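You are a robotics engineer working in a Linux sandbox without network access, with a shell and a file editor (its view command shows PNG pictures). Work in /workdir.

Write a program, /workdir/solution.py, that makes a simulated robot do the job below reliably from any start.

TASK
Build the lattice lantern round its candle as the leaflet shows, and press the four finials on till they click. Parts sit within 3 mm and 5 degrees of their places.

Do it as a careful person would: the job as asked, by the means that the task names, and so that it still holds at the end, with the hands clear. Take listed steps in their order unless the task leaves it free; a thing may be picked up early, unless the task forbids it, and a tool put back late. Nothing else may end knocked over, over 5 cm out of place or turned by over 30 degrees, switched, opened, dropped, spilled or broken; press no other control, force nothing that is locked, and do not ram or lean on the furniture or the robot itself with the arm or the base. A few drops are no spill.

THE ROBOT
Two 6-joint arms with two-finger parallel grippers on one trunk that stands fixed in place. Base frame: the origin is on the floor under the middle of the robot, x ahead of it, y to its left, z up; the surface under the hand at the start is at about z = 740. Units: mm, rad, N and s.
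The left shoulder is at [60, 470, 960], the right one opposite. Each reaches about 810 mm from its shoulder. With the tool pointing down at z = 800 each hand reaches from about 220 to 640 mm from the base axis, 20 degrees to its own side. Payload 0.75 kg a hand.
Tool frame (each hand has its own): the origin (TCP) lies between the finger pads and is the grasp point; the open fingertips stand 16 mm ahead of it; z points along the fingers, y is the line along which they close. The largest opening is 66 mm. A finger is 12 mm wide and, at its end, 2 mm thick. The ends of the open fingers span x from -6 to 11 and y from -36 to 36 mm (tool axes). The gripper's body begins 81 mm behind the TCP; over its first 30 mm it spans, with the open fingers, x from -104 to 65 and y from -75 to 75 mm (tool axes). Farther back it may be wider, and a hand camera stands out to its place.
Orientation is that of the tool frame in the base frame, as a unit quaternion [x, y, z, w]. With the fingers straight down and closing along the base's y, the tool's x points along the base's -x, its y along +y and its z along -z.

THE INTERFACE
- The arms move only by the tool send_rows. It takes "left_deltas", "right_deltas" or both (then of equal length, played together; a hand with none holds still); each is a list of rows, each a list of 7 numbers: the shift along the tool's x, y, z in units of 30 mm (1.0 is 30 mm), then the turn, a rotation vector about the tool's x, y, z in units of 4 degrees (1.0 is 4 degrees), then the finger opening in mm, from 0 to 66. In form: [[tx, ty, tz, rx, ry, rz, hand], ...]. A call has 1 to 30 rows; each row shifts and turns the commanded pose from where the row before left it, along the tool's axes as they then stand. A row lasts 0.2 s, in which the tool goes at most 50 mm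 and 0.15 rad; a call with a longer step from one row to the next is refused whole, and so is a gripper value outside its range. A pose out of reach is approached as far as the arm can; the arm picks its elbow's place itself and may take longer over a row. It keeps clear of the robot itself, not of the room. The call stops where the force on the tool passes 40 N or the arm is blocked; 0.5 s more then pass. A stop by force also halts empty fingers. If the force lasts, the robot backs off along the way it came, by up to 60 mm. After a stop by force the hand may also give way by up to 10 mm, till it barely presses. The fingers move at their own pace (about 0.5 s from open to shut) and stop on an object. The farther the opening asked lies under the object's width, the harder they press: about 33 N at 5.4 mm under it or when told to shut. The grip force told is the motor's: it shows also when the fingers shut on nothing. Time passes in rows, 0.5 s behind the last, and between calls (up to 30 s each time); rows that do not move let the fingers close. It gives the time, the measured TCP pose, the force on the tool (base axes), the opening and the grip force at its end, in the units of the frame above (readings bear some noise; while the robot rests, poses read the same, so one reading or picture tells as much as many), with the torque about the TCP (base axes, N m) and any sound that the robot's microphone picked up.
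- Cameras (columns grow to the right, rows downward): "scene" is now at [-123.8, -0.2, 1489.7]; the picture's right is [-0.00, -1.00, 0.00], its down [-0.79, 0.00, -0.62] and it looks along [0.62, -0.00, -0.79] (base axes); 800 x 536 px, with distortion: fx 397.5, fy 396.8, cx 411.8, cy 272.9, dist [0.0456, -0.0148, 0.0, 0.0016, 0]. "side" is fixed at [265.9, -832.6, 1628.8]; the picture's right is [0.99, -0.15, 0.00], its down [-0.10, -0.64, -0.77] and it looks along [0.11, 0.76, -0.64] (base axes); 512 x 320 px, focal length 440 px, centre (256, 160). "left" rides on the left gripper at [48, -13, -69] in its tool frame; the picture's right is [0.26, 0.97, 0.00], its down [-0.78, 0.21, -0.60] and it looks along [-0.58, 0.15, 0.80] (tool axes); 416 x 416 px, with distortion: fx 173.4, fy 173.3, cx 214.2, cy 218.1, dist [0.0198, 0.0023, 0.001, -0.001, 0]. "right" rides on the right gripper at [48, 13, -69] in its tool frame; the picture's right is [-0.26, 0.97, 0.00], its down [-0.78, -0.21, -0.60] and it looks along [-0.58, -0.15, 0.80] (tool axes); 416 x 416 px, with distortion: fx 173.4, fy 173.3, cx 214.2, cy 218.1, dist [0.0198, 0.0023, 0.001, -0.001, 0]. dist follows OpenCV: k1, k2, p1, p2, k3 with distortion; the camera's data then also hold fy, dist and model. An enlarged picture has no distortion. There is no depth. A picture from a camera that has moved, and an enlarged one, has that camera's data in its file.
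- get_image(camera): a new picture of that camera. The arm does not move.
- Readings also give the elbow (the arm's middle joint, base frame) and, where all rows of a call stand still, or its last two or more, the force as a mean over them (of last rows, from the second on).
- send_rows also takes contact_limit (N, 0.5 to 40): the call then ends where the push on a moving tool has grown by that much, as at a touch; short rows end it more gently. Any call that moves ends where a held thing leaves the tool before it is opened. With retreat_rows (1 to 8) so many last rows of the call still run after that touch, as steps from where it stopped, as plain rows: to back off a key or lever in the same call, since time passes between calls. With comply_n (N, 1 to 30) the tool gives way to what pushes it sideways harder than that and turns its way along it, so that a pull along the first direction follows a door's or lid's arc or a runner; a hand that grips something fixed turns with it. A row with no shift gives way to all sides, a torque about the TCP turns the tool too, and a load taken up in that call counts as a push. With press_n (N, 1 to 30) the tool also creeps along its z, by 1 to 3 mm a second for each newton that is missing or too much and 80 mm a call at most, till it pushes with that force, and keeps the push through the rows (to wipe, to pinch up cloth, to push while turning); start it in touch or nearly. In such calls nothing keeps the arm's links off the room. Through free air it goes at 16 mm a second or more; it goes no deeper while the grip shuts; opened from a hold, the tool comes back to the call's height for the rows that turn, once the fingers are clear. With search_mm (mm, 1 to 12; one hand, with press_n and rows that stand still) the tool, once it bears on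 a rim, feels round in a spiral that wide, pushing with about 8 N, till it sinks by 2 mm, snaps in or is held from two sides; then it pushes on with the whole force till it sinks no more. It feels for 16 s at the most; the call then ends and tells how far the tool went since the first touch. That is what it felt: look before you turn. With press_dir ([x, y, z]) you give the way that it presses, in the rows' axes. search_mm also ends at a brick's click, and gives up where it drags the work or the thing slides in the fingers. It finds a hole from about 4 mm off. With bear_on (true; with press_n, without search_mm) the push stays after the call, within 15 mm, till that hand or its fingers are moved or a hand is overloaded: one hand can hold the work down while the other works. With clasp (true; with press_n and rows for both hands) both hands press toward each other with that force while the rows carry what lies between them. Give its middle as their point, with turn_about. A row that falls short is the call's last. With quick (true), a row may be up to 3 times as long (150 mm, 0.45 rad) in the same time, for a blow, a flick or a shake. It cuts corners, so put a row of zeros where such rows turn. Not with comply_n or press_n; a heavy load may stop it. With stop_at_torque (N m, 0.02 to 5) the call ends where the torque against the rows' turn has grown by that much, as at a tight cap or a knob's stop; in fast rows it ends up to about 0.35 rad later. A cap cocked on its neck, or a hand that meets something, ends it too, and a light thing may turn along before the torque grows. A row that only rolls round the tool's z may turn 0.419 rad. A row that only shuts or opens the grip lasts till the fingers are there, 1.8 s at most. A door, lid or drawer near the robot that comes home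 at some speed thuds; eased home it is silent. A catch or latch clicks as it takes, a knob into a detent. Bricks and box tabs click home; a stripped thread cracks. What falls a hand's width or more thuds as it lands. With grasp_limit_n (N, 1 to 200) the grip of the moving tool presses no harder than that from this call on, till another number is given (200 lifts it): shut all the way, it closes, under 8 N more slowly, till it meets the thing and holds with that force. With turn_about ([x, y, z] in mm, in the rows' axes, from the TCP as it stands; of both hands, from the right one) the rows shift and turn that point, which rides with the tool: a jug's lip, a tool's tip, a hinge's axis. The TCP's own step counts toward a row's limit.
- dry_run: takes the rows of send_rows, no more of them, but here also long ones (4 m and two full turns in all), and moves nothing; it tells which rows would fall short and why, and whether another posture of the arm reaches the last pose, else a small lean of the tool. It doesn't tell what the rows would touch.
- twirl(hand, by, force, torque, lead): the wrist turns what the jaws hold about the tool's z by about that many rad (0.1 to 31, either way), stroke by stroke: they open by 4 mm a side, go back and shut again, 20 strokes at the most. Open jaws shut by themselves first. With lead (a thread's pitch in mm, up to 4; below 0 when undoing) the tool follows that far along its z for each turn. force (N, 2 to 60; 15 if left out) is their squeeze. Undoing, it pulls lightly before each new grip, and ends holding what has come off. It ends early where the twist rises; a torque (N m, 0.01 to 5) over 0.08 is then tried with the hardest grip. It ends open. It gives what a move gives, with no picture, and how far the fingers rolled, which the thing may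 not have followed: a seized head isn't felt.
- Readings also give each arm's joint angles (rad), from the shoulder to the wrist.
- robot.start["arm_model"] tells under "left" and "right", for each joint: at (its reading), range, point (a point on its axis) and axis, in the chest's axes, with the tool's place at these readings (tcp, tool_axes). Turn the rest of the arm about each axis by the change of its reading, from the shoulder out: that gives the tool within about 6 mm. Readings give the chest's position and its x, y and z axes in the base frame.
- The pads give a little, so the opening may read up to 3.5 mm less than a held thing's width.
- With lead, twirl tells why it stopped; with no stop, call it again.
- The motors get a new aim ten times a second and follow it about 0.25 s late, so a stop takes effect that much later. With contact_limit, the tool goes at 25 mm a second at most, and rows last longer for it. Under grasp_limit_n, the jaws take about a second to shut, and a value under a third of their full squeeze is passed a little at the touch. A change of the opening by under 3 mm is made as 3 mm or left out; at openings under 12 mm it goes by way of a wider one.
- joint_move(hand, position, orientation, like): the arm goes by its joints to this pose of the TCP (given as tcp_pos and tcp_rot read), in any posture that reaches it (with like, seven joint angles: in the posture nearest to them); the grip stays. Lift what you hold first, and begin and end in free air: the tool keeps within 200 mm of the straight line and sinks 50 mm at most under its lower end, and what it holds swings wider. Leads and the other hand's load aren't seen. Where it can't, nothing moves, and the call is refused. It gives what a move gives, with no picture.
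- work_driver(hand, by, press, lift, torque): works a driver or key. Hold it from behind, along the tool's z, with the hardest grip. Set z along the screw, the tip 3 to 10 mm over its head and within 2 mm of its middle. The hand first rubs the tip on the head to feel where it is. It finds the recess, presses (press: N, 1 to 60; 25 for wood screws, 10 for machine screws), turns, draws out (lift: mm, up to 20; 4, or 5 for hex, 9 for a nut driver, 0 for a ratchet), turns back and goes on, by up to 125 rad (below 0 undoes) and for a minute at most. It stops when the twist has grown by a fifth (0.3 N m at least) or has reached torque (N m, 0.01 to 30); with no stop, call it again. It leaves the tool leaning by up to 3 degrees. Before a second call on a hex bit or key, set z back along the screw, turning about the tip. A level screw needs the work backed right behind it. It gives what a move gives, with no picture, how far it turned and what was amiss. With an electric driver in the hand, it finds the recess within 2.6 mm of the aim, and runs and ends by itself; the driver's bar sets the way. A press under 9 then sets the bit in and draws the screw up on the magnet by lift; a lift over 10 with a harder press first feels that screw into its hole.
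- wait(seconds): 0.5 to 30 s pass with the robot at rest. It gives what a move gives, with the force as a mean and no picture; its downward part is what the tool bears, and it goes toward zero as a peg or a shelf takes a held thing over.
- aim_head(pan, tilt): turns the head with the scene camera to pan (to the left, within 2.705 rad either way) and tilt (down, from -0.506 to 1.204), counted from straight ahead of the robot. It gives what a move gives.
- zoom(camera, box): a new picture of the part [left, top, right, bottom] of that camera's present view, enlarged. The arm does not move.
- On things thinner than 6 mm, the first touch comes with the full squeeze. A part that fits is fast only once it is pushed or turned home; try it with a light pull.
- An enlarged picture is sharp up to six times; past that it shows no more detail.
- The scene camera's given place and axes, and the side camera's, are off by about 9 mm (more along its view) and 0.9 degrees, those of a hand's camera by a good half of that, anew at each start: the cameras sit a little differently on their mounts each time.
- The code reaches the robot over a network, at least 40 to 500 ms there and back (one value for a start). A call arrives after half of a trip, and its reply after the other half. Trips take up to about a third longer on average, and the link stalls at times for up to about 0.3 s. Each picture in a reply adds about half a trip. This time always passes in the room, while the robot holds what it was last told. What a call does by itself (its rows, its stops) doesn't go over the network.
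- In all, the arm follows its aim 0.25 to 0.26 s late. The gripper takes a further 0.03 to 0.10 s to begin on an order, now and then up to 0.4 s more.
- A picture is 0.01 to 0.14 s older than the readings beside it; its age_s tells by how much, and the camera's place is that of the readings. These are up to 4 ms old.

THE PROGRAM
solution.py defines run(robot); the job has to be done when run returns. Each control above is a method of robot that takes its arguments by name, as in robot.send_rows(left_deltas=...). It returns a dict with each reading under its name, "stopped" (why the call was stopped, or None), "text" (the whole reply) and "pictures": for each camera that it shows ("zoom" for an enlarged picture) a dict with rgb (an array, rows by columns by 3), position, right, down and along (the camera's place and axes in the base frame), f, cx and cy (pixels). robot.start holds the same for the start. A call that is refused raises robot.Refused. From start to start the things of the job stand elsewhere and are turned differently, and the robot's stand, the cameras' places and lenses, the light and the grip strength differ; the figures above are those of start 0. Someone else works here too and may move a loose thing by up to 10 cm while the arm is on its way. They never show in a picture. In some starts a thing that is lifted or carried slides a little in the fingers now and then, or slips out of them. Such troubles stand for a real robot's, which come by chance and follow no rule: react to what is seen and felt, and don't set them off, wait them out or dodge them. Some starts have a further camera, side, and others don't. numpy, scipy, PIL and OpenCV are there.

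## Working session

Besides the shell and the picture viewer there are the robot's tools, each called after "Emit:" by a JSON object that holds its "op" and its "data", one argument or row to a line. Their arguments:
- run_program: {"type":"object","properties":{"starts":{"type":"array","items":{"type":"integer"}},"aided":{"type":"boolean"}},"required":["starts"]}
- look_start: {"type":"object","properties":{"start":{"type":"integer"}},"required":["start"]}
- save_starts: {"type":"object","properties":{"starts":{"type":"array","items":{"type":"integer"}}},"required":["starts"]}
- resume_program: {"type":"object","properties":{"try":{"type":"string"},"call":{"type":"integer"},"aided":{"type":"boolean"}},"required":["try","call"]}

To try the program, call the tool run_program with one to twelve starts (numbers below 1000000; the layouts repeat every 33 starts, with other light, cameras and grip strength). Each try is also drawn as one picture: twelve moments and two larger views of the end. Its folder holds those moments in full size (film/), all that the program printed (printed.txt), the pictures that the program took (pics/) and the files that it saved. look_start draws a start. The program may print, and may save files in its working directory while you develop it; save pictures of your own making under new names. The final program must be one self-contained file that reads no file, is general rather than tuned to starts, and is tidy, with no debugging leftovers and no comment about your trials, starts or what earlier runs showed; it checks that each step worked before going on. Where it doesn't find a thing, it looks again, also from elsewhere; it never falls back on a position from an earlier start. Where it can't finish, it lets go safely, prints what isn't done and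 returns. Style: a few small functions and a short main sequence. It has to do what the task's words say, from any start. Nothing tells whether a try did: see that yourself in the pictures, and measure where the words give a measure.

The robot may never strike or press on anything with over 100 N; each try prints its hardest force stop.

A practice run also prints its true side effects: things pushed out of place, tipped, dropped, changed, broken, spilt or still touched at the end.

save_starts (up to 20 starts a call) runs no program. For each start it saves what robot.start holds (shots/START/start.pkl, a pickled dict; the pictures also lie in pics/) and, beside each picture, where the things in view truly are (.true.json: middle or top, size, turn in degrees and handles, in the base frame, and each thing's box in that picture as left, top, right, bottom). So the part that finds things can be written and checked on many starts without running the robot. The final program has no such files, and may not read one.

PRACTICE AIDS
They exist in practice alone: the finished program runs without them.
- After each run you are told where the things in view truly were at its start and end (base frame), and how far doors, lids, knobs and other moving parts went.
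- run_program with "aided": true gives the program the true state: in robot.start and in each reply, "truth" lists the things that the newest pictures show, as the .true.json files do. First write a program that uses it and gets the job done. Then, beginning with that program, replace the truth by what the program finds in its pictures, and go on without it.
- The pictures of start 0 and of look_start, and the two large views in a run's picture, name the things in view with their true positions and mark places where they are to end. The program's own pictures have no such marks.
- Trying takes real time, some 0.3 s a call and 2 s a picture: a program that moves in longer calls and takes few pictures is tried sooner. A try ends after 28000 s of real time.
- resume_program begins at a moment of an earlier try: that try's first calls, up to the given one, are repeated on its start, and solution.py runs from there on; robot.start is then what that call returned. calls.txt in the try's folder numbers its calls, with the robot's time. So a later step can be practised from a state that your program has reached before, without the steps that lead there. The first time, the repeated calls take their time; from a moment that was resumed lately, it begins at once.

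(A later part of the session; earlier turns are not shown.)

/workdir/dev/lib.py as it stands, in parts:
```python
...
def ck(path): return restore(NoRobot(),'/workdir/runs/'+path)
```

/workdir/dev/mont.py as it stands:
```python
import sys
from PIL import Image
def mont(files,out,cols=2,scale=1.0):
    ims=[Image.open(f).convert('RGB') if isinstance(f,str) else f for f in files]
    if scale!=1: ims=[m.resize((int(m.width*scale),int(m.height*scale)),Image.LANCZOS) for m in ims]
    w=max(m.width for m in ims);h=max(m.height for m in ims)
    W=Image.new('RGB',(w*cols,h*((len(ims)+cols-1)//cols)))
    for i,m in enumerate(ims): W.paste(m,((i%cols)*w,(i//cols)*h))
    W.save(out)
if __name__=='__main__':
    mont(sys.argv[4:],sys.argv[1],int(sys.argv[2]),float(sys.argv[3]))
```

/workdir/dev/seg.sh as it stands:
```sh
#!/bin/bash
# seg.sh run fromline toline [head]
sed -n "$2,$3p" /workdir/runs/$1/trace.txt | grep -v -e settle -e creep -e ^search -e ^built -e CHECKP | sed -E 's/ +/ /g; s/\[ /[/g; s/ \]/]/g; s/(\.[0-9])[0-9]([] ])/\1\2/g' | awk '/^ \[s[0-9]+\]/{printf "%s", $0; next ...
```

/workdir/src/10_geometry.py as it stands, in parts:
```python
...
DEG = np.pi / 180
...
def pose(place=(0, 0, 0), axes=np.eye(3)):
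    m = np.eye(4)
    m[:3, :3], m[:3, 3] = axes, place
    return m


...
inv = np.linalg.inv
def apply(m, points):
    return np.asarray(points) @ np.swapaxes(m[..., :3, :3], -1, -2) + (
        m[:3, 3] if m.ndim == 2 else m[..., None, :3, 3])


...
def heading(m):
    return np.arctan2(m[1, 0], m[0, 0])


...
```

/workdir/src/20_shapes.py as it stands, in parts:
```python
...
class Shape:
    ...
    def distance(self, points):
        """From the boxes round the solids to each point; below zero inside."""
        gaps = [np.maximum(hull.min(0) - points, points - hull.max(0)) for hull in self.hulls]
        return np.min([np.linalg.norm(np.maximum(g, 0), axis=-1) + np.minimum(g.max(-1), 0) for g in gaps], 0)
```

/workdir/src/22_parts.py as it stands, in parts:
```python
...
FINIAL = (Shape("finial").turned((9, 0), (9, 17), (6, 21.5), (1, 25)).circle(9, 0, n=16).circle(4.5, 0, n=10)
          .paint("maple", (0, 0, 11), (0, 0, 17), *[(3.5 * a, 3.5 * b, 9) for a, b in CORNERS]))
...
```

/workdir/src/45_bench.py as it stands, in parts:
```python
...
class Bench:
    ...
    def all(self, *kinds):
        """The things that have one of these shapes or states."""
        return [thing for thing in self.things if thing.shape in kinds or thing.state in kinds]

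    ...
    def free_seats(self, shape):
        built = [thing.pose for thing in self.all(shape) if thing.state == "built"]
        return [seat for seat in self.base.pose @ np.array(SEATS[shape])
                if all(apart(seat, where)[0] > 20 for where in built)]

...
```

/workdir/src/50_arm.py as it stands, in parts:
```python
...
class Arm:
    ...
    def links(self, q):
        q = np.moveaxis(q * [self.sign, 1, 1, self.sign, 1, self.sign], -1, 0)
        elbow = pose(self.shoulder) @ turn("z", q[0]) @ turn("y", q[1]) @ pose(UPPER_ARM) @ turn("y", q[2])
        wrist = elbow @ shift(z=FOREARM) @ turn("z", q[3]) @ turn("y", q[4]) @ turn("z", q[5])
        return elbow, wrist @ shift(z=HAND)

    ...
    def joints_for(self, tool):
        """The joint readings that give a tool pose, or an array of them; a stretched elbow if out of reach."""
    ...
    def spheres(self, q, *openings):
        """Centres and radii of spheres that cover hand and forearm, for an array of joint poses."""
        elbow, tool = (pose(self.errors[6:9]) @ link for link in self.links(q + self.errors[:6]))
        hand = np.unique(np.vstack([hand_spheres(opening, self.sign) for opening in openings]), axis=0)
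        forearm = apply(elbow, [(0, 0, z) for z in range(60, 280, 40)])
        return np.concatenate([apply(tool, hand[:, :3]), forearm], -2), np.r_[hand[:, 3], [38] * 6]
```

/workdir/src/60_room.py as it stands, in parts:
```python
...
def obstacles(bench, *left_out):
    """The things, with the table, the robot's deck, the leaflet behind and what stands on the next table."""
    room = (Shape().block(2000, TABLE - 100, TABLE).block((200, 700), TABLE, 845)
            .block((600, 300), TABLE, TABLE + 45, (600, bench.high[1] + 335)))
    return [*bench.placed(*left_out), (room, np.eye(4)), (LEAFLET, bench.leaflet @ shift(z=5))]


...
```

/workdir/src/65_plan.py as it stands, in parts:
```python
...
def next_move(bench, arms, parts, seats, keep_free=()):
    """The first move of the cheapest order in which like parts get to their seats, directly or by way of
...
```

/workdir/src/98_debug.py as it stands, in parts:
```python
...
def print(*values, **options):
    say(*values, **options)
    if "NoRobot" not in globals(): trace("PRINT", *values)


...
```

View /workdir/pics/a.png

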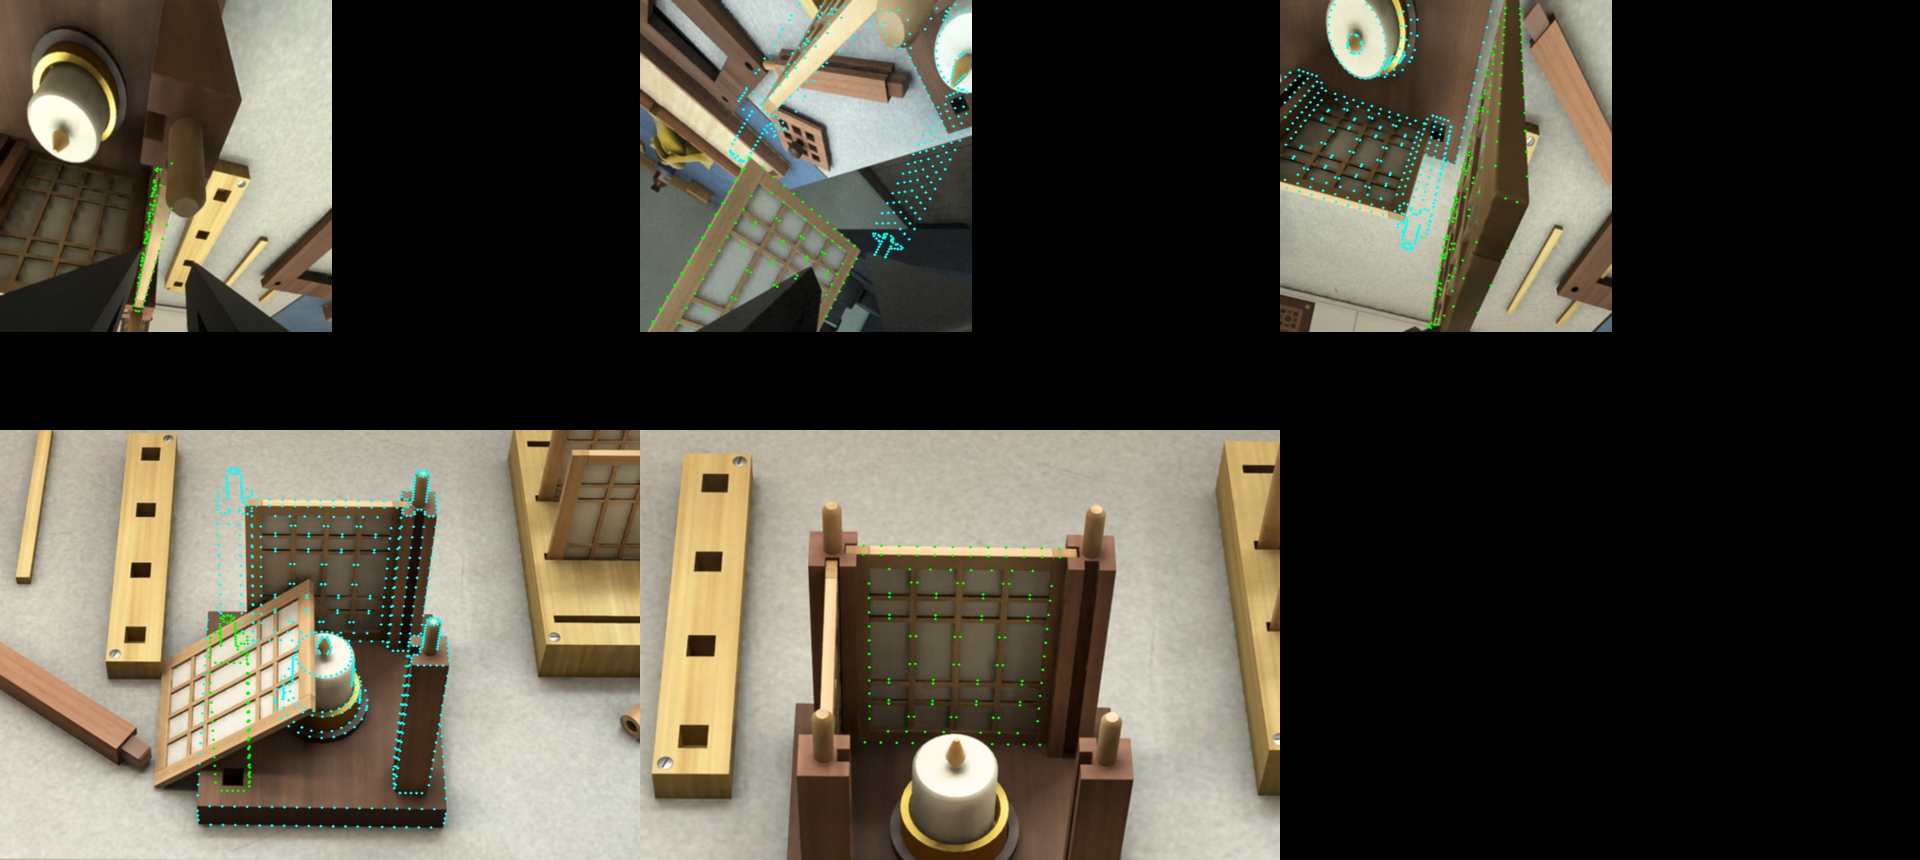

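```bash
cd /workdir; for d in runs/02[2-5]_*; do echo "== $d: $(grep -c . $d/calls.txt) calls; $(grep -h -e '^PRINT' $d/trace.txt | sed -E 's/PRINT (Moving the )?//; s/stopped in row [0-9]+ \((left|right) hand\): //; s/; the commanded.*//' | uniq -c | sed -E 's/^ +//' | tr '\n' '|' | cut -c1-600)"; done
```

```text
== runs/022_start48: 66 calls; 
== runs/022_start66: 817 calls; 
== runs/022_start73: 824 calls; 
== runs/023_start48: 1107 calls; 1 pane: a pose is out of reach.|1 pane: the pane does not go in.|1 pane: the pane and its place cannot be seen.|1 Stopped: a pane was not found. Not done: pane, crown, finial, grille.|
== runs/023_start66: 1012 calls; 1 pane: the force on the tool passed its limit at 40 N (the readings are from after the stop)|1 pane: the right hand is held back.|1 pane: a pose is out of reach.|1 Stopped: a pane was not found. Not done: pane, crown, finial, grille.|
== runs/023_start73: 487 calls; 1 pane: the pane and its place cannot be seen.|1 Stopped: the lantern was not found. Not done: pane, crown, finial, grille.|
== runs/024_start48: 822 calls; 1 Stopped: a finial was not found. Not done: finial, grille.|
== runs/024_start66: 1450 calls; 2 pane: the pane does not go in.|1 Stopped: a pane was not found. Not done: pane, crown, finial, grille.|
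== runs/024_start73: 1203 calls; 13 finial: the right hand is held back.|1 Stopped: a finial could not be put in its place. Not done: finial, grille.|
== runs/025_start102: 918 calls; 1 base: the fingers did not close on the base.|1 post: the left hand is held back.|1 pane: the pane and its place cannot be seen.|1 Stopped: a pane was not found. Not done: pane, crown, finial, grille.|
== runs/025_start105: 212 calls; 1 base: the held thing left the tool|1 Stopped: a socket was not found. Not done: socket, candle, post, pane, crown, finial, grille.|
== runs/025_start108: 1145 calls; 1 grille: the held thing left the tool|1 finial: the finial is not where it was.|1 pane: the right hand is held back.|1 finial: the fingers did not close on the finial.|1 The lantern is built.|
== runs/025_start111: 1436 calls; 1 pane: the pane and its place cannot be seen.|1 crown: the crown and its place cannot be seen.|4 finial: the finial is not where it was.|10 finial: the finial does not go right home.|1 Stopped: a finial could not be put in its place. Not done: finial, grille.|
== runs/025_start114: 1811 calls; 16 finial: the finial does not go right home.|1 Stopped: a finial could not be put in its place. Not done: finial, grille.|
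== runs/025_start117: 1545 calls; 1 base: the held thing left the tool|4 finial: the finial does not go right home.|1 finial: the finial is not where it was.|11 finial: the finial does not go right home.|1 Stopped: a finial could not be put in its place. Not done: finial, grille.|
== runs/025_start120: 909 calls; 1 candle: the right hand is held back.|
== runs/025_start123: 221 calls; 1 Stopped: a socket was not found. Not done: socket, candle, post, pane, crown, finial, grille.|
== runs/025_start125: 970 calls; 1 finial: the finial is not where it was.|1 The lantern is built.|
== runs/025_start128: 790 calls; 1 finial: the finial is not where it was.|1 pane: the held thing left the tool|1 pane: the right hand is held back.|1 pane: the pane and its place cannot be seen.|1 Stopped: no hand can move the pane. Not done: pane, crown, finial, grille.|
== runs/025_start131: 1072 calls; 1 base: the base is not where it was.|15 finial: the right hand is held back.|1 Stopped: a finial could not be put in its place. Not done: finial, grille.|
== runs/025_start99: 611 calls; 1 post: the post does not go in.|1 post: the left hand is held back.|1 Stopped: a post was not found. Not done: post, pane, crown, finial, grille.|grep: runs/022_start48/trace.txt: No such file or directory
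grep: runs/022_start66/trace.txt: No such file or directory
grep: runs/022_start73/trace.txt: No such file or directory
```

```bash
cd /workdir; dev/seg.sh 025_start102 644 812 60; python dev/mont.py pics/a.png 3 0.7 runs/025_start131/s149*.jpg runs/025_start131/s150*.jpg runs/025_start131/s147*.jpg runs/025_start131/s148*.jpg runs/025_start131/film/11*.png; sed -n 1,400p runs/025_start131/calls.txt | tail -0; grep -n -i pop runs/025_start131/calls.txt | cut -c1-300
```

```text
plan pane 2.1 0 1 1.6 right 44.0
sight pane 0.6 [0.2 -1.9 0.5 0.0 -0.0 0.1] [s085]
grasp 3.9 [0.2 0.5 0.3 -0.1 0.0 0.3]
 FORCE [-5.7, 3.2, -0.1]
watch 80 [76.8 122.7 86.] [0.4 0.9 0.7 1.0 1.7 0.1] ws0.6 wp0.6 hs0.5 hp0.5 [s086] [s087] slips [2.4 1. 0.3 0. 0.1 0.2] [-0.6 -0.1 -0.4 -0.2 -0.2 -0.5] [1.1 -0.6 -1.4 -0. 0.2 -0.1]
 FORCE [2.3, 6.5, 1.2]
 FORCE [-2.4, -5.8, -1.1]
 FORCE [-1.6, -6.5, -2.0]
 FORCE [2.6, 7.7, 0.7]
 FORCE [3.1, 7.3, 1.0]
 over [-0.0 0.4 132.7 0.1 -0.0 0.1]   
 down 123 [4.4 2.2 129.9 0.5 -0.9 [1.2, 5.2, 6.2] ws0.6 wp0.6 hs0.6 hp0.5 [s088] [s089] slips [2.2 0.9 0.2 -0.2 0.2 0.2] [-0.5 -0.2 0. -0.5 0.4 -0.7] [0.8 -0.4 -1.5 -0.2 0.2 -0.1]
 FORCE [3.4, 7.5, 1.5]
 over [0.5 -0.1 133.5 0.0 -0.0 -0.0]   
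 down 123 [1.9 0.7 129.9 0.4 -0.4 [2.0, 6.6, 3.1] ws0.6 wp0.6 hs0.7 hp0.5 [s090] [s091] slips [2.3 1. 0.2 -0.2 0.3 0.2] [-0.5 -0.2 0.1 -0.5 0.5 -0.7] [0.9 -0.6 -1.4 -0.2 0.3 -0.1]
 FORCE [2.3, 5.6, -0.3]
 over [0.1 -0.4 133.2 0.0 -0.1 -0.3]   
 down 123 [0.7 2.0 129.8 0.7 -0.2 [2.1, 7.1, 3.1] ws0.6 wp0.6 hs0.7 hp0.4 [s092] [s093] slips [2.3 0.9 0. -0.2 0.2 0.2] [-0.5 -0.1 0.1 -0.5 0.6 -0.7] [0.9 -0.6 -1.5 -0.2 0.3 -0.1]
 FORCE [2.2, 5.9, 1.0]
 FORCE [2.1, 7.6, 2.0]
 over [-0.3 -0.3 131.0 -0.1 0.0 0.1]   
 down 123 [0.4 -0.1 127.1 0.0 -0.1 [1.9, 5.0, 0.8] ws0.6 wp0.6 hs0.7 hp0.5 [s094] [s095] slips [2.2 0.2 0.3 -0.1 0.3 0.] [-0.4 -0.1 -0.2 -0.5 0.6 -0.7] [1.2 -0.7 -1.3 -0.4 0.3 -0.1]
 entered [-0.0 -0.3 126.6 0.1 -0.0 0.3]   
 down 98 [1.2 -0.6 96.9 -0.1 -0.1 [0.4, -0.4, 1.6]
 down 74 [0.7 -0.8 71.6 -0.0 -0.1 [0.2, 1.7, 1.6]
 down 49 [0.4 0.0 49.5 -0.1 0.0 [-0.1, 0.7, 1.7]
 down 25 [0.3 -0.3 23.6 0.0 -0.0 [0.3, 0.7, 1.9]
 down 0 [0.6 -0.0 0.8 0.1 -0.1 [-0.2, 0.3, 0.4]
 pressed 4 [0.8 -0.6 -0.2 -0.0 -0.2 [0.0, -1.4, 5.6] ws0.6 wp0.6 hs0.5 hp0.5 [s096] [s097] slips [2.2 0.7 0.2 -0. 0.2 -0.1] [-0.2 -0.3 -0.2 -0.5 0.9 -0.6] [1.3 -0.5 -1.6 -0.1 0.3 -0.2]
 seen [0.2 0.1 -0.2 0.0 0.0 -0.2]   
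refit True post 0.6 [0.0 0.1 0.0 -0.0 0.0 -0.0] [s098]
refit True pane 0.8 [-0.0 2.4 1.4 2.0 -0.0 0.2] [s099]
plan pane 0.5 0 1 0.1 left 24.0
sight pane 0.5 [0.2 -1.1 0.1 -0.0 0.0 0.2] [s100]
grasp 3.9 [-0.3 -0.2 -0.0 0.1 -0.0 -0.0]
 FORCE [4.0, -5.7, 1.2]
watch 80 [62.6 -150.9 69.6] [0.6 0.5 1.4 0.9 1.1 -2.5] ws0.3 wp0.5 hs0.6 hp0.5 [s101] [s102] slips [-0.6 0.7 0.6 0. -0. 0.] [0.7 0.6 0.5 -0.2 0.1 0.1] [-1.1 -1.4 1.4 -0. 0.1 -0.1]
 over [0.1 -0.0 133.2 0.0 -0.0 0.1]   
 down 123 [0.3 -0.9 123.9 -0.1 -0.0 [3.1, -5.0, 1.1] ws0.5 wp0.5 hs0.6 hp0.5 [s103] [s104] slips [-0.2 1.3 1.4 -0.3 -0.1 -0.3] [0.7 0.6 1.2 -0.2 0.3 0.2] [-0.8 -1.6 1.2 0.7 -0.1 0.2]
 entered [0.4 -1.3 122.5 -0.5 0.0 0.3]   
 down 98 [1.1 -0.8 98.7 -0.1 -0.0 [0.2, -0.6, 0.9]
 down 74 [-0.3 -0.5 73.7 -0.1 0.0 [0.4, -1.0, 0.7]
 down 49 [-0.1 -2.0 49.2 -0.2 0.0 [0.1, -0.1, 1.0]
 down 25 [-0.3 -1.6 24.3 -0.0 0.0 [0.0, 0.1, 1.7]
 down 0 [0.5 -0.6 0.1 0.0 -0.1 [-0.1, -0.4, 1.9]
 pressed 4 [0.9 -0.7 -0.6 -0.0 -0.0 [0.8, -2.0, 7.0] ws0.5 wp0.4 hs0.6 hp0.6 [s105] [s106] slips [1.1 1.3 1.7 -0.1 0. 0.2] [0.3 0.3 0.5 -0. -0.3 0.3] [0.8 -1.8 1.2 0.4 0.2 0.2]
 seen [2.8 0.0 0.0 0.2 -0.4 -0.3]   
refit True post 0.6 [0.0 0.0 -0.0 -0.0 -0.0 -0.1] [s107]
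refit True pane 0.7 [0.0 2.7 3.1 2.3 0.0 -0.0] [s108]
plan pane 0.5 3 0 0.4 right 32.0
 FORCE [-7.3, -1.7, 0.3]
```

View /workdir/pics/a.png

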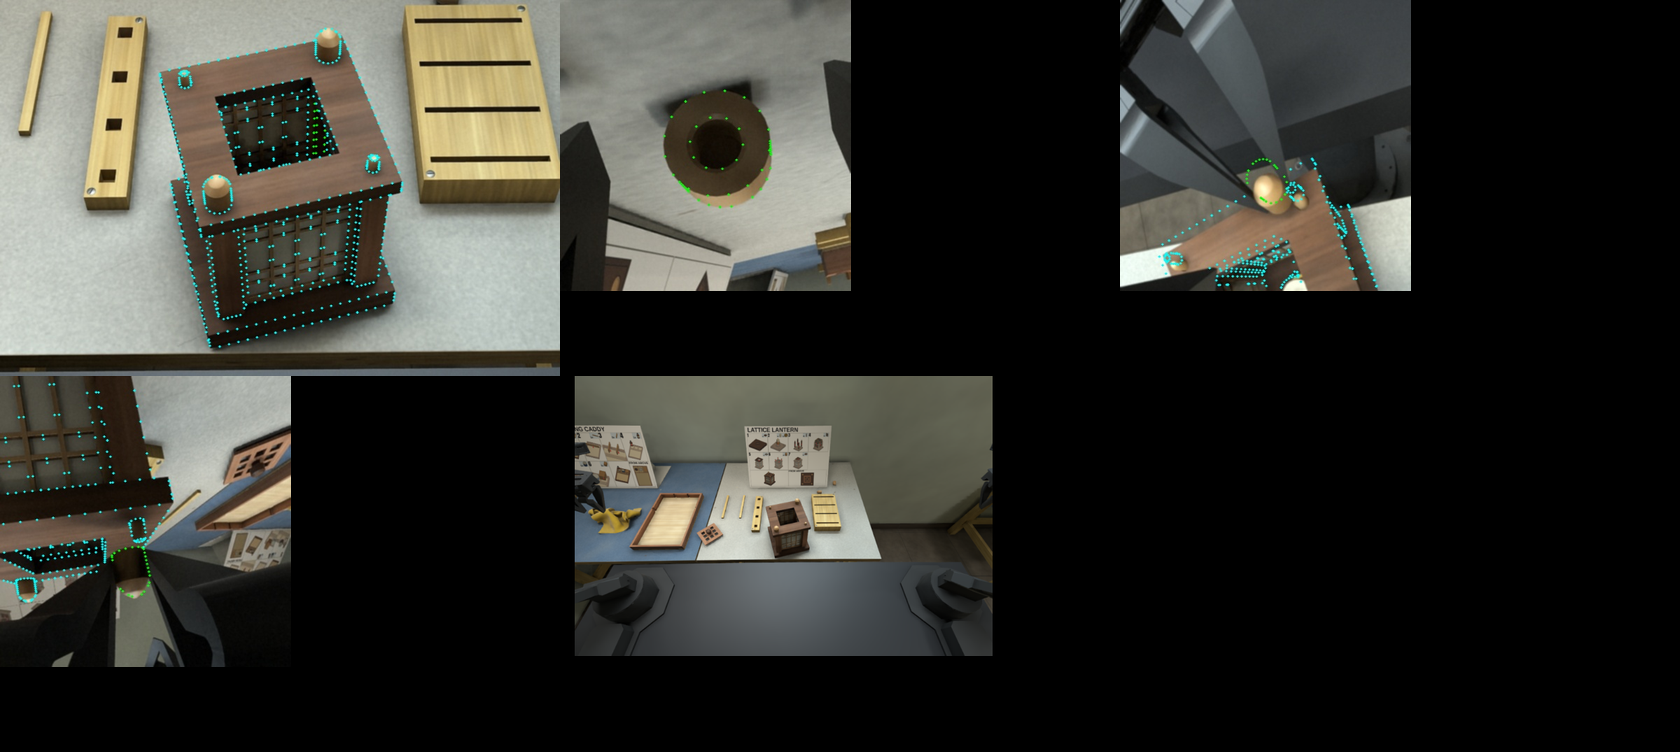

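```bash
cd /workdir; sed -n 1064,1078p runs/025_start131/trace.txt | cut -c1-200; grep -n CHECKP runs/025_start131/trace.txt | sed -n 14,19p | cut -c1-40; sed -n 862,880p runs/025_start131/calls.txt | cut -c1-420; cat dev/lib.py
```

```text
built pos:0.1/0.50 pos:0.4/0.79 pos:0.4/0.52 pos:0.1/0.68 pan:0.6/0.44 pan:0.3/0.50 pan:0.0/0.00 pan:0.0/0.00 bas:0.3/0.75 cro:0.9/0.85 soc:0.0/0.00 can:0.0/0.00 fin:0.8/0.55 fin:0.8/0.78
CHECKPOINT 862 ['pos', 'pos', 'pos', 'pos', 'pan', 'pan', 'pan', 'pan', 'bas', 'cro', 'soc', 'can', 'fin', 'fin']
plan finial 62.59 1 14 8.48 right 140.0
   creep [ 0.12 -0.08 -0.45 -0.    0.01 -0.05]
sight finial 0.69 [-1.99 -1.08  0.95  0.09 -0.01 -1.27]
      [s150]
   FORCE [-4.9, -6.1, 4.9]
   settle [ 4.85 -7.44  3.4 ]
   FORCE [-4.1, -5.6, 6.5]
   settle [ 4.58 -7.13  3.51]
PRINT Moving the finial: the right hand is held back.
refit True post 0.58 [-0.01  0.   -0.03 -0.04 -0.03 -0.02]
      [s151]
built pos:0.1/0.43 pos:0.4/0.79 pos:0.4/0.54 pos:0.1/0.68 pan:0.6/0.44 pan:0.3/0.51 pan:0.0/0.00 pan:0.0/0.00 bas:0.3/0.76 cro:0.9/0.85 soc:0.0/0.00 can:0.0/0.00 fin:0.8/0.54 fin:0.8/0.78
CHECKPOINT 876 ['pos', 'pos', 'pos', 'pos', 'pan', 'pan', 'pan', 'pan', 'bas', 'cro', 'soc', 'can', 'fin', 'fin']
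1029:CHECKPOINT 825 ['pos', 'pos', 'pos'
1065:CHECKPOINT 862 ['pos', 'pos', 'pos'
1078:CHECKPOINT 876 ['pos', 'pos', 'pos'
1091:CHECKPOINT 890 ['pos', 'pos', 'pos'
1104:CHECKPOINT 904 ['pos', 'pos', 'pos'
1117:CHECKPOINT 918 ['pos', 'pos', 'pos'
862 2187.5 s zoom
863 2196.7 s send_rows
864 2203.4 s send_rows
865 2210.0 s send_rows
866 2210.2 s zoom
867 2212.2 s send_rows
868 2214.7 s send_rows
869 2216.6 s send_rows
870 2218.1 s send_rows
871 2219.3 s send_rows
872 2222.0 s send_rows
873 2228.8 s send_rows
874 2235.5 s send_rows
875 2235.7 s zoom
876 2236.0 s zoom
877 2245.0 s send_rows
878 2251.8 s send_rows
879 2258.4 s send_rows
880 2258.6 s zoom
"""dev loader: from lib import *"""
import glob,json,pickle,os,sys,time
from PIL import Image
_src=''.join(open(f).read() for f in sorted(glob.glob('/workdir/src/[0-9]*.py')))
exec(compile(_src,'src','exec'),globals())
np.set_printoptions(precision=2,suppress=True,linewidth=160)
from mont import mont
def load(path):
    path=path[:-4] if path.endswith('.png') else path
    d=json.load(open(path+'.json'));d['rgb']=np.array(Image.open(path+'.png').convert('RGB'));v=View(d);v.rgb=d['rgb'];return v
def draw(view,placed,scale=1,color=(0,255,0),cover=()):
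    im=getattr(view,'rgb',None)
    if im is None: im=np.uint8(view.image)
    im=cv2.resize(im,None,fx=scale,fy=scale,interpolation=cv2.INTER_CUBIC)
    for i,(sh,O) in enumerate(placed):
        P,D=view.edges(sh,O,placed[:i]+placed[i+1:]+list(cover))
        for u in (view.project(P)+.5)*scale-.5: cv2.circle(im,(int(round(u[0]*8)),int(round(u[1]*8))),7,color,-1,cv2.LINE_AA,3)
    return Image.fromarray(im)
def truth(s):
    return json.load(open(f'/workdir/shots/{s%33}/pics/000_scene.true.json'))['things']
def fit_dims(maker,params,items,sigma=(5,5,5,2,2,2),iters=6,prior=2.0,verbose=True):
    """items: list of [views, pose, cover]; every item has its own pose."""
    names=list(params);x=np.array([params[k] for k in names],float);x0=x.copy()
    sg=spread(*sigma);M0=[it[1] for it in items];tw=np.zeros((len(items),6))
    for width in [3,2]+[1.3]*(iters-2):
        sh=maker(**dict(zip(names,x)));alt=[maker(**dict(zip(names,x+1e-4*e))) for e in np.eye(len(x))]
        n=len(x)+6*len(items);H=np.zeros((n,n));g=np.zeros(n);H[:len(x),:len(x)]=np.eye(len(x))/prior**2;g[:len(x)]=(x0-x)/prior**2;rr=[]
        for k,it in enumerate(items):
            M=it[1];sl=np.r_[np.arange(len(x)),len(x)+6*k+np.arange(6)]
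            H[sl[-6:],sl[-6:]]+=sg**-2.;g[sl[-6:]]-=tw[k]/sg**2
            for v in it[0]:
                eye=apply(inv(M),v.pose[:3,3]);P0,_=sh.outline(eye);P,D=v.edges(sh,M,it[2] if len(it)>2 else ())
                if not len(P): continue
                idx=np.linalg.norm(apply(M,P0)[None]-P[:,None],axis=2).argmin(1)
                S,G=v.across(P,D,8);r,w=nearest_edges(S,width);cols=[]
                for a in alt:
                    P1=a.outline(eye)[0]
                    cols.append((((P1-P0)[idx]@M[:3,:3].T)*G).sum(1)*1e4 if len(P1)==len(P0) else np.zeros(len(P)))
                J=np.c_[np.array(cols).T,G,np.cross(P-M[:3,3],G)]
                H[np.ix_(sl,sl)]+=J.T@(J*w[:,None]);g[sl]+=J.T@(w*r);rr.append((np.sum(w*r*r),np.sum(w),len(w)))
        d=np.linalg.solve(H,g);x=x+d[:len(x)];tw+=d[len(x):].reshape(-1,6)
        for k,it in enumerate(items): it[1]=pose(M0[k][:3,3]+tw[k,:3],Rotation.from_rotvec(tw[k,3:]).as_matrix()@M0[k][:3,:3])
    sd=np.sqrt(np.diag(np.linalg.inv(H)));a=np.sum(rr,0)
    if verbose: print(' '.join(f'{k}={v:.2f}({s:.2f})' for k,v,s in zip(names,x,sd)),'rms',np.sqrt(a[0]/a[1]).round(2),'q',(a[1]/a[2]).round(2))
    return dict(zip(names,x))
exec(open('/workdir/dev/ck.py').read(),globals())
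class NoRobot: pass
def ck(path): return restore(NoRobot(),'/workdir/runs/'+path)
```

```bash
cd /workdir/dev; cat > y1.py <<'E'
from lib import *
b,arms=ck('025_start131/ck862.pkl')
for t in b.things:
    if t.state!='built': print(t.shape.name,t.state,t.pose[:3,3],t.pose[:3,2],heading(t.pose)/DEG)
print('leaflet',b.leaflet[:3,3],heading(b.leaflet)/DEG)
parts=[t for t in b.all(FINIAL) if t.state!='built']
m=next_move(b,arms,parts,b.free_seats(FINIAL))
T=m.thing.pose@m.grip;print(T);q=m.arm.joints_for(T);print(q)
c,r=m.arm.spheres(q[None],18,32)
for sh,w in obstacles(b,m.thing):
    d=sh.distance(apply(inv(w),c[0]))-r
    if d.min()<40: print(sh.name,d.min(),apply(inv(T),c[0][d.argmin()]),c[0][d.argmin()])
print(m.arm.links(q)[0][:3,3])
E
python y1.py; cat /workdir/shots/32/pics/000_scene.true.json | head -c 2500; ls /workdir/runs/025_start131/pics | tail -5; ls /workdir/runs/025_start131/ | grep -v -e ^s[0-9] -e ^ck
```

```text
post rack fixed [391.29 165.6  735.74] [ 0.02 -0.    1.  ] 0.33146384291430364
pane rack fixed [ 392.07 -161.42  741.1 ] [-0.   -0.01  1.  ] 0.4872811345265181
grille loose [355.31 368.42 740.89] [-0.01 -0.01  1.  ] 41.2317838028996
finial loose [ 695.39 -239.47  749.14] [-0.98  0.2   0.  ] 168.06916695690552
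finial loose [ 616.76 -160.22  748.83] [0.03 1.   0.  ] 87.12672737695534
leaflet [655.  15. 740.] -90.0
plan finial 62.59 1 14 8.48 right 140.0
[[  -0.02   -1.      0.03  616.76]
 [  -0.64    0.03    0.77 -160.18]
 [  -0.77   -0.     -0.64  757.18]
 [   0.      0.      0.      1.  ]]
[ 0.26  1.19  0.85  0.96  1.05 -1.79]
pane rack 1.2676892233290342 [ 14.5   30.11 -50.  ] [ 585.09 -206.79  778.19]
finial 22.34209378543536 [  9. -56. -68.] [ 670.81 -219.9   793.97]
 2.422427397383067 [ 5.16 17.25 15.  ] [ 599.8  -151.44  743.59]
leaflet 3.34687381354928 [ -9. -56. -68.] [ 671.19 -208.35  807.77]
[ 350.49 -393.1  1016.98]
{"time_s": 0.0, "things": [{"name": "lantern base", "centre": [542.0, -10.0, 754.0], "size": [150.0, 150.0, 28.0], "yaw": -100.0, "tilt": 0, "foot_top_z": [740.0, 768.0], "box": [382, 211, 455, 272]}, {"name": "brass candle socket", "centre": [345.0, 230.0, 751.0], "size": [48.0, 48.0, 22.0], "yaw": 46.0, "tilt": 0, "foot_top_z": [740.0, 762.0], "box": [293, 296, 319, 320]}, {"name": "battery candle", "centre": [332.0, 77.0, 774.0], "size": [37.0, 37.0, 68.0], "yaw": 160.0, "tilt": 0, "foot_top_z": [740.0, 808.0], "box": [368, 297, 387, 325]}, {"name": "grooved post", "centre": [391.0, 145.0, 830.0], "size": [20.0, 20.0, 170.0], "yaw": -90.0, "tilt": 0, "foot_top_z": [745.0, 915.0], "box": [334, 240, 354, 292]}, {"name": "grooved post", "centre": [447.0, 145.0, 830.0], "size": [20.0, 20.0, 170.0], "yaw": -90.0, "tilt": 0, "foot_top_z": [745.0, 915.0], "box": [338, 218, 356, 271]}, {"name": "grooved post", "centre": [503.0, 145.0, 830.0], "size": [20.0, 20.0, 170.0], "yaw": -90.0, "tilt": 0, "foot_top_z": [745.0, 915.0], "box": [341, 198, 358, 253]}, {"name": "grooved post", "centre": [559.0, 145.0, 830.0], "size": [20.0, 20.0, 170.0], "yaw": -90.0, "tilt":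 0, "foot_top_z": [745.0, 915.0], "box": [344, 181, 361, 235]}, {"name": "lattice pane", "centre": [394.0, -180.0, 810.0], "size": [97.0, 5.0, 129.0], "yaw": -90.0, "tilt": 0, "foot_top_z": [746.0, 875.0], "box": [476, 255, 533, 288]}, {"name": "lattice pane", "centre": [448.0, -180.0, 810.0], "size": [97.0, 5.0, 129.0], "yaw": -90.0, "tilt": 0, "foot_top_z": [746.0, 875.0], "box": [474, 235, 529, 267]}, {"name": "lattice pane", "centre": [502.0, -180.0, 810.0], "size": [97.0, 5.0, 129.0], "yaw": -90.0, "tilt": 0, "foot_top_z": [746.0, 875.0], "box": [472, 216, 523, 249]}, {"name": "lattice pane", "centre": [556.0, -180.0, 810.0], "size": [97.0, 5.0, 129.0], "yaw": -90.0, "tilt": 0, "foot_top_z": [746.0, 875.0], "box": [471, 202, 521, 232]}, {"name": "crown frame", "centre": [636.0, 300.0, 752.0], "size": [140.0, 140.0, 14.0], "yaw": 6.0, "tilt": 4, "foot_top_z": [740.0, 765.0], "box": [265, 190, 328, 232]}, {"name": "lattice grille", "centre": [358.0, 346.0, 758.0], "size": [84.0, 84.0, 35.0], "yaw": -139.0, "tilt": 0, "foot_top_z": [740.0, 775.0], "box": [225, 279, 280, 327]}, {"name": "finial", "centre": [618.0, -168.0, 749.0], "size": [18.0, 18.0, 25.0], "yaw": 48.0, "tilt": 90, "foot_top_z": [740.0, 758.0]}, {"name": "finial", "centre": [683.0, -258.0, 749.0], "size": [18.0, 18.0, 25.0], "yaw": 131.0986_zoom.png
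990_zoom.json
990_zoom.png
999_zoom.json
999_zoom.png
calls.txt
film
film.png
pics
printed.txt
solution.py
trace.txt
```

```bash
cd /workdir; grep -c "pop" runs/02[345]*/trace.txt | grep -v ":0"; grep -n -e TROUBLE -e HEARD -e PRINT runs/025_start99/trace.txt runs/025_start108/trace.txt runs/025_start120/trace.txt | grep -v snap | cut -c1-150; dev/seg.sh 025_start102 474 575 30; grep "^built" runs/025_start102/trace.txt | tail -3;  grep "^built" runs/025_start111/trace.txt | sed -n '14,20p'
```

```text
runs/025_start114/trace.txt:2
runs/025_start131/trace.txt:1
runs/025_start99/trace.txt:542:TROUBLE the post does not go in 18.9
runs/025_start99/trace.txt:557:PRINT Moving the post: the post does not go in.
runs/025_start99/trace.txt:632:TROUBLE the left hand is held back 18.9
runs/025_start99/trace.txt:639:PRINT Moving the post: the left hand is held back.
runs/025_start99/trace.txt:725:PRINT Stopped: a post was not found. Not done: post, pane, crown, finial, grille.
runs/025_start108/trace.txt:70:TROUBLE stopped in row 11 (right hand): the held thing left the tool; the commanded pose is now the measured one 0.0
runs/025_start108/trace.txt:71:PRINT Moving the grille: stopped in row 11 (right hand): the held thing left the tool; the commanded pose is now the me
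runs/025_start108/trace.txt:128:PRINT Moving the finial: the finial is not where it was.
runs/025_start108/trace.txt:742:PRINT Moving the pane: the right hand is held back.
runs/025_start108/trace.txt:1123:PRINT Moving the finial: the fingers did not close on the finial.
runs/025_start108/trace.txt:1306:PRINT The lantern is built.
runs/025_start120/trace.txt:248:TROUBLE the right hand is held back 35.5
runs/025_start120/trace.txt:254:PRINT Moving the candle: the right hand is held back.

plan post 0.6 0 0 0.6 left 40.0
 FORCE [-4.1, 5.0, -0.7]
sight post 0.6 [0.5 0.8 -0.2 0.2 -0.0 -0.0] [s061]
 FORCE [-4.7, 4.1, 1.2]
grasp 19.0 [0.0 0.4 -0.5 -0.0 0.2 -0.1]
watch 75 [-160.3 -131.7 161.8] [1.2 0.3 1.9 -1.1 0.4 0.1] ws0.3 wp0.6 hs0.5 hp0.6 [s062] [s063] slips [1.2 1.6 1.2 0.1 -0.1 0.2] [-0.4 0.1 0.1 -0.2 -1. 0.2] [0.8 -0.6 0. 0.1 0.1 -0.]
 FORCE [-3.6, 2.8, 7.0]
 FORCE [-0.6, 0.7, 11.2]
TROUBLE the left hand is held back 19.0
watch 22 [-70.9 -165.6 65.5] [0.6 0.9 1. 1.0 0.5 -1.5] ws0.7 wp0.4 hs0.0 hp0.8 [s064] [s065] slips [-1.3 1.5 1.2 0. 0.1 0.3] [3.4 0.2 4.2 -0.1 -0.2 0.2] [-1.3 0. 1.8 -0.1 -0.3 -0.]
 FORCE [3.3, -4.4, 2.8]
 FORCE [-0.6, -2.4, 5.6]
 over [0.5 -0.3 19.7 -0.0 -0.1 -0.1]   
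 down 8 [7.5 -0.8 19.1 -0.1 -1.5 [0.8, 0.2, 9.9] ws0.8 wp0.7 hs0.0 hp0.9 [s066] [s067] slips [-2.6 2.4 1.8 -0. 0.2 0.3] [5.3 0.3 5.8 -0. 3.6 0.2] [-1.7 0.2 2.8 -0.1 -0.3 -0.]
 over [-0.0 0.0 16.7 -0.0 0.0 -0.0]   
 down 8 [4.6 -1.1 16.1 0.0 -1.0 [1.2, -0.7, 8.9] ws0.8 wp0.6 hs0.0 hp0.8 [s068] [s069] slips [-3.1 1.6 1.8 0. 0.2 0.4] [5.6 0.3 5.4 -0.2 8. 0.4] [-2. -0.3 2.8 -0. -0.4 -0.1]
 FORCE [4.0, -4.5, 0.2]
 over [-0.2 0.1 16.3 0.1 -0.0 -0.2]   
 down 8 [4.5 -0.8 16.0 -0.3 -1.0 [-1.9, 2.4, 9.0] ws0.8 wp0.7 hs0.0 hp0.8 [s070] [s071] slips [-3.2 2.8 2. -0. 0.2 0.3] [5.1 0.3 4.7 -0.4 12.4 0.6] [-1.8 0.6 3.1 -0.1 -0.3 -0.1]
 FORCE [-5.3, 3.4, 1.6]
 over [-0.1 0.2 16.7 0.0 0.0 0.2]   
 down 8 [-0.3 0.2 4.5 -0.0 0.1 [1.5, -1.3, 1.5]
 down 0 [0.3 -0.5 1.9 0.0 -0.1 [-0.6, -1.1, 4.1]
 pressed 4 [0.9 -1.0 1.8 0.0 -0.3 [-1.4, 1.9, 8.8]
 pressed 9 [0.8 -1.5 1.8 -0.1 -0.3 [-0.9, 1.1, 11.9] ws0.8 wp0.7 hs0.0 hp0.8 [s072] [s073] slips [-0.2 1.4 0. 0. 0.2 0.3] [7.3 0.4 7.1 -0.4 13.2 0.7] [-0.2 0.2 0.3 -0.1 -0.3 -0.]
 seen [0.5 1.9 0.5 -0.0 0.6 -0.]   
PRINT Moving the post: the left hand is held back.
refit True post 0.6 [0.1 -0.0 -0.0 -0.0 0.0 -0.0] [s074]
refit True post 0.5 [0.4 0.6 0.2 0.1 -0.2 0.1] [s075]

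built pos:0.8/0.30 pos:0.6/0.77 pos:0.8/0.63 pos:0.5/0.17 pan:0.7/0.58 bas:0.5/0.73 soc:0.4/0.51 can:0.7/0.57
built pos:0.7/0.28 pos:0.6/0.78 pos:0.7/0.67 pos:0.5/0.18 pan:0.8/0.56 pan:0.7/0.60 bas:0.4/0.81 soc:0.0/0.00 can:0.3/0.67
built pos:0.7/0.27 pos:0.5/0.50 pos:0.6/0.63 pos:0.6/0.18 pan:0.8/0.56 pan:0.4/0.51 pan:0.7/0.55 bas:0.4/0.82 soc:0.0/0.00 can:0.3/0.66
built pos:0.6/0.31 pos:0.7/0.65 pos:0.7/0.66 pos:0.7/0.69 pan:0.8/0.55 pan:0.8/0.49 bas:0.3/0.69 soc:0.0/0.00 can:0.4/0.65
built pos:0.5/0.24 pos:0.4/0.53 pos:0.7/0.66 pos:0.7/0.67 pan:0.8/0.53 pan:0.8/0.55 pan:0.5/0.45 bas:0.3/0.76 soc:0.0/0.00 can:0.4/0.66
built pos:0.5/0.25 pos:0.4/0.57 pos:0.5/0.64 pos:0.6/0.61 pan:0.7/0.58 pan:0.8/0.57 pan:0.5/0.56 pan:0.5/0.52 bas:0.3/0.67 soc:0.0/0.00 can:0.4/0.66
built pos:0.5/0.26 pos:0.4/0.54 pos:0.5/0.64 pos:0.6/0.61 pan:0.7/0.58 pan:0.8/0.57 pan:0.5/0.55 pan:0.5/0.50 bas:0.3/0.68 soc:0.0/0.00 can:0.4/0.65
built pos:0.4/0.19 pos:0.2/0.50 pos:0.2/0.63 pos:0.4/0.58 pan:0.3/0.53 pan:0.5/0.40 pan:0.0/0.00 pan:0.1/0.53 bas:0.3/0.62 cro:0.9/0.73 soc:0.0/0.00 can:0.0/0.00
built pos:0.4/0.19 pos:0.2/0.54 pos:0.2/0.65 pos:0.4/0.57 pan:0.3/0.52 pan:0.5/0.41 pan:0.0/0.00 pan:0.1/0.00 bas:0.3/0.62 cro:0.9/0.75 soc:0.0/0.00 can:0.0/0.00
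built pos:0.4/0.19 pos:0.2/0.52 pos:0.2/0.64 pos:0.4/0.52 pan:0.3/0.53 pan:0.5/0.41 pan:0.0/0.00 pan:0.1/0.00 bas:0.3/0.62 cro:0.9/0.77 soc:0.0/0.00 can:0.0/0.00 fin:0.8/0.62
```

```bash
cd /workdir; dev/seg.sh 025_start120 225 300 22; sed -n 732,742p runs/025_start108/trace.txt | cut -c1-120; grep -n -B3 -A3 pop runs/025_start114/trace.txt | cut -c1-130 | head -20; grep -n -B8 "base: stopped" runs/025_start105/trace.txt runs/025_start117/trace.txt | cut -c1-150;  grep -n -B6 "base: the fingers" runs/025_start102/trace.txt | cut -c1-150
```

```text
plan candle 0.0 0 0 0.0 right 10.0
sight candle 0.5 [0.9 -1. 0.6 0.1 0. 0.] [s028]
grasp 35.2 [0.7 0.6 0.4 -0.2 0.1 0.0]
watch 80 [-148.2 -20.4 204.2] [1.4 0.8 0.9 -0.8 1.4 -1.5] ws0.7 wp0.5 hs0.6 hp0.7 [s029] [s030] slips [-0. -1.5 1.2 -0.1 -0.1 0.3] [0.3 0.1 -0.6 -0.4 -3.6 0.1] [0. 0.2 0.7 -0.1 0. 0.1]
 FORCE [-1.5, -4.9, 6.3]
TROUBLE the right hand is held back 35.5 hs0.0 hp0.5 [s031] slips [0. 0. 0. 0. 0. 0.] [0.2 0. -1. -0.6 -4. 0.1] [0. 0. 0. 0. 0. 0.]
PRINT Moving the candle: the right hand is held back.
refit True base 0.8 [0.0 0.0 -0.0 -0.0 -0. -0.0] [s032]
refit True candle 0.6 [-0.5 0.7 -0.4 -0.0 -0.0 0.] [s033]
plan candle 0.0 0 0 0.0 right 10.0
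sight candle 0.6 [0.9 -1.1 1.0 0.1 0.0 0.0] [s034]
grasp 35.5 [0.3 -0.8 0.2 0.0 0.0 -0.1]
watch 80 [-32.2 128.1 181.8] [0.8 0.2 2.0 0.9 0.2 2.1] ws0.8 wp0.6 hs0.7 hp0.6 [s035] [s036] slips [-0.6 0.8 1. -0. -0. 0.3] [-0.1 0.1 0.1 -0.1 0.1 0.] [-0.2 -1.3 -0.2 0. -0. -0.]
 FORCE [3.5, 4.8, -1.0]
 over [-0.2 0.4 21.6 0.0 0.0 0.0]   
 down 12 [0.5 0.2 12.7 -0.0 -0.1 [0.7, 0.4, 1.2]
 down 0 [0.7 -0.0 1.1 -0.1 -0.1 [0.6, -0.3, 0.7]
 pressed 4 [0.6 0.2 0.6 0.0 -0.1 [0.8, 0.7, 4.8] ws0.8 wp0.7 hs0.7 hp0.6 [s037] [s038] slips [-0.8 0.7 1. 0.1 -0. 0.3] [0. 0.1 0.1 -0. 0.3 0.] [-0.3 -1.2 -0.1 0.1 0. -0.]

built pos:0.8/0.76 pos:0.5/0.68 pos:0.8/0.62 pos:0.7/0.79 bas:0.5/0.88 soc:0.4/0.84 can:0.7/0.68
CHECKPOINT 633 ['pos', 'pos', 'pos', 'pos', 'bas', 'soc', 'can']
plan pane 2.35 0 1 0.26 right 32.0
   creep [-0.02 -0.05 -0.11 -0.05  0.07 -0.01]
sight pane 0.48 [-0.05  7.4  -0.04 -0.13 -0.03 -2.2 ]
      [s105]
   FORCE [-3.2, -0.5, 9.1]
   settle [-1.2   4.02  6.82]
   FORCE [-2.4, -0.8, 8.0]
   settle [-1.03  3.91  6.67]
PRINT Moving the pane: the right hand is held back.
1299-pressed 13 [ 0.29 -0.76  1.97 -0.29 -0.02 -0.04] [-1.3, 0.8, 14.7]
1300-HEARD  snap
1301-pressed 18 [ 0.13 -0.4   1.47  0.04 -0.15 -0.19] [-3.1, 1.4, 19.4]
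1302:HEARD  pop
1303-refit True post 0.6 [ 0.04  0.06 -0.09 -0.04 -0.05  0.06]
1304-      [s195]
1305-built pos:0.1/0.53 pos:0.0/0.68 pos:0.4/0.70 pos:0.4/0.62 pan:0.6/0.52 pan:0.0/0.00 pan:0.3/0.53 pan:0.0/0.00 bas:0.4/0.91 cr
--
1449-pressed 23 [-0.22 -0.45 -2.56 -0.01  0.37 -0.33] [-0.6, -1.0, 19.7]
1450-HEARD  snap
1451-pressed 28 [-0.36 -0.97 -3.08 -0.1   0.55 -0.36] [0.3, -0.6, 22.9]
1452:HEARD  pop
1453-refit True post 0.65 [ 0.05  0.06 -0.    0.02 -0.03  0.01]
1454-      [s213]
1455-built pos:0.1/0.12 pos:0.0/0.60 pos:0.3/0.68 pos:0.4/0.66 pan:0.6/0.58 pan:0.0/0.00 pan:0.3/0.53 pan:0.0/0.00 bas:0.4/0.90 cr
runs/025_start105/trace.txt-123-      [s015]
runs/025_start105/trace.txt-124-   settle [0.32 0.63 1.57]
runs/025_start105/trace.txt-125-   settle [1.2  0.86 1.34]
runs/025_start105/trace.txt-126-   settle [1.02 0.5  1.34]
runs/025_start105/trace.txt-127-   settle [1.07 0.68 1.25]
runs/025_start105/trace.txt-128-   settle [1.02 0.5  1.25]
runs/025_start105/trace.txt-129-   settle [0.82 0.55 1.29]
runs/025_start105/trace.txt-130-grasp 57.4 [ 1.49  0.09  0.62  0.08  0.29 -0.04]
runs/025_start105/trace.txt:131:PRINT Moving the base: stopped in row 10 (right hand): the held thing left the tool; the commanded pose is now the mea
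--
runs/025_start117/trace.txt-112-   settle [ 1.88 -0.66  2.  ]
runs/025_start117/trace.txt-113-   FORCE [4.5, -3.4, 3.3]
runs/025_start117/trace.txt-114-   settle [ 1.88 -0.56  1.96]
runs/025_start117/trace.txt-115-   settle [ 1.42 -0.36  1.93]
runs/025_start117/trace.txt-116-   settle [ 1.39 -0.39  1.86]
runs/025_start117/trace.txt-117-   settle [ 1.35 -0.35  1.86]
runs/025_start117/trace.txt-118-   FORCE [2.2, -2.0, 6.6]
runs/025_start117/trace.txt-119-grasp 57.6 [ 1.86 -0.97  1.02  0.23  0.35 -0.19]
runs/025_start117/trace.txt:120:PRINT Moving the base: stopped in row 6 (left hand): the held thing left the tool; the commanded pose is now the measu
90-   settle [0.96 0.01 1.94]
91-   settle [0.68 0.22 1.9 ]
92-   settle [0.4  0.59 2.03]
93-   FORCE [-4.2, -3.6, 3.7]
94-   settle [ 0.63 -0.87  2.02]
95-grasp 0.0 [ 2.29 -1.25  0.62  0.24  0.26 -0.05]
96:PRINT Moving the base: the fingers did not close on the base.
```

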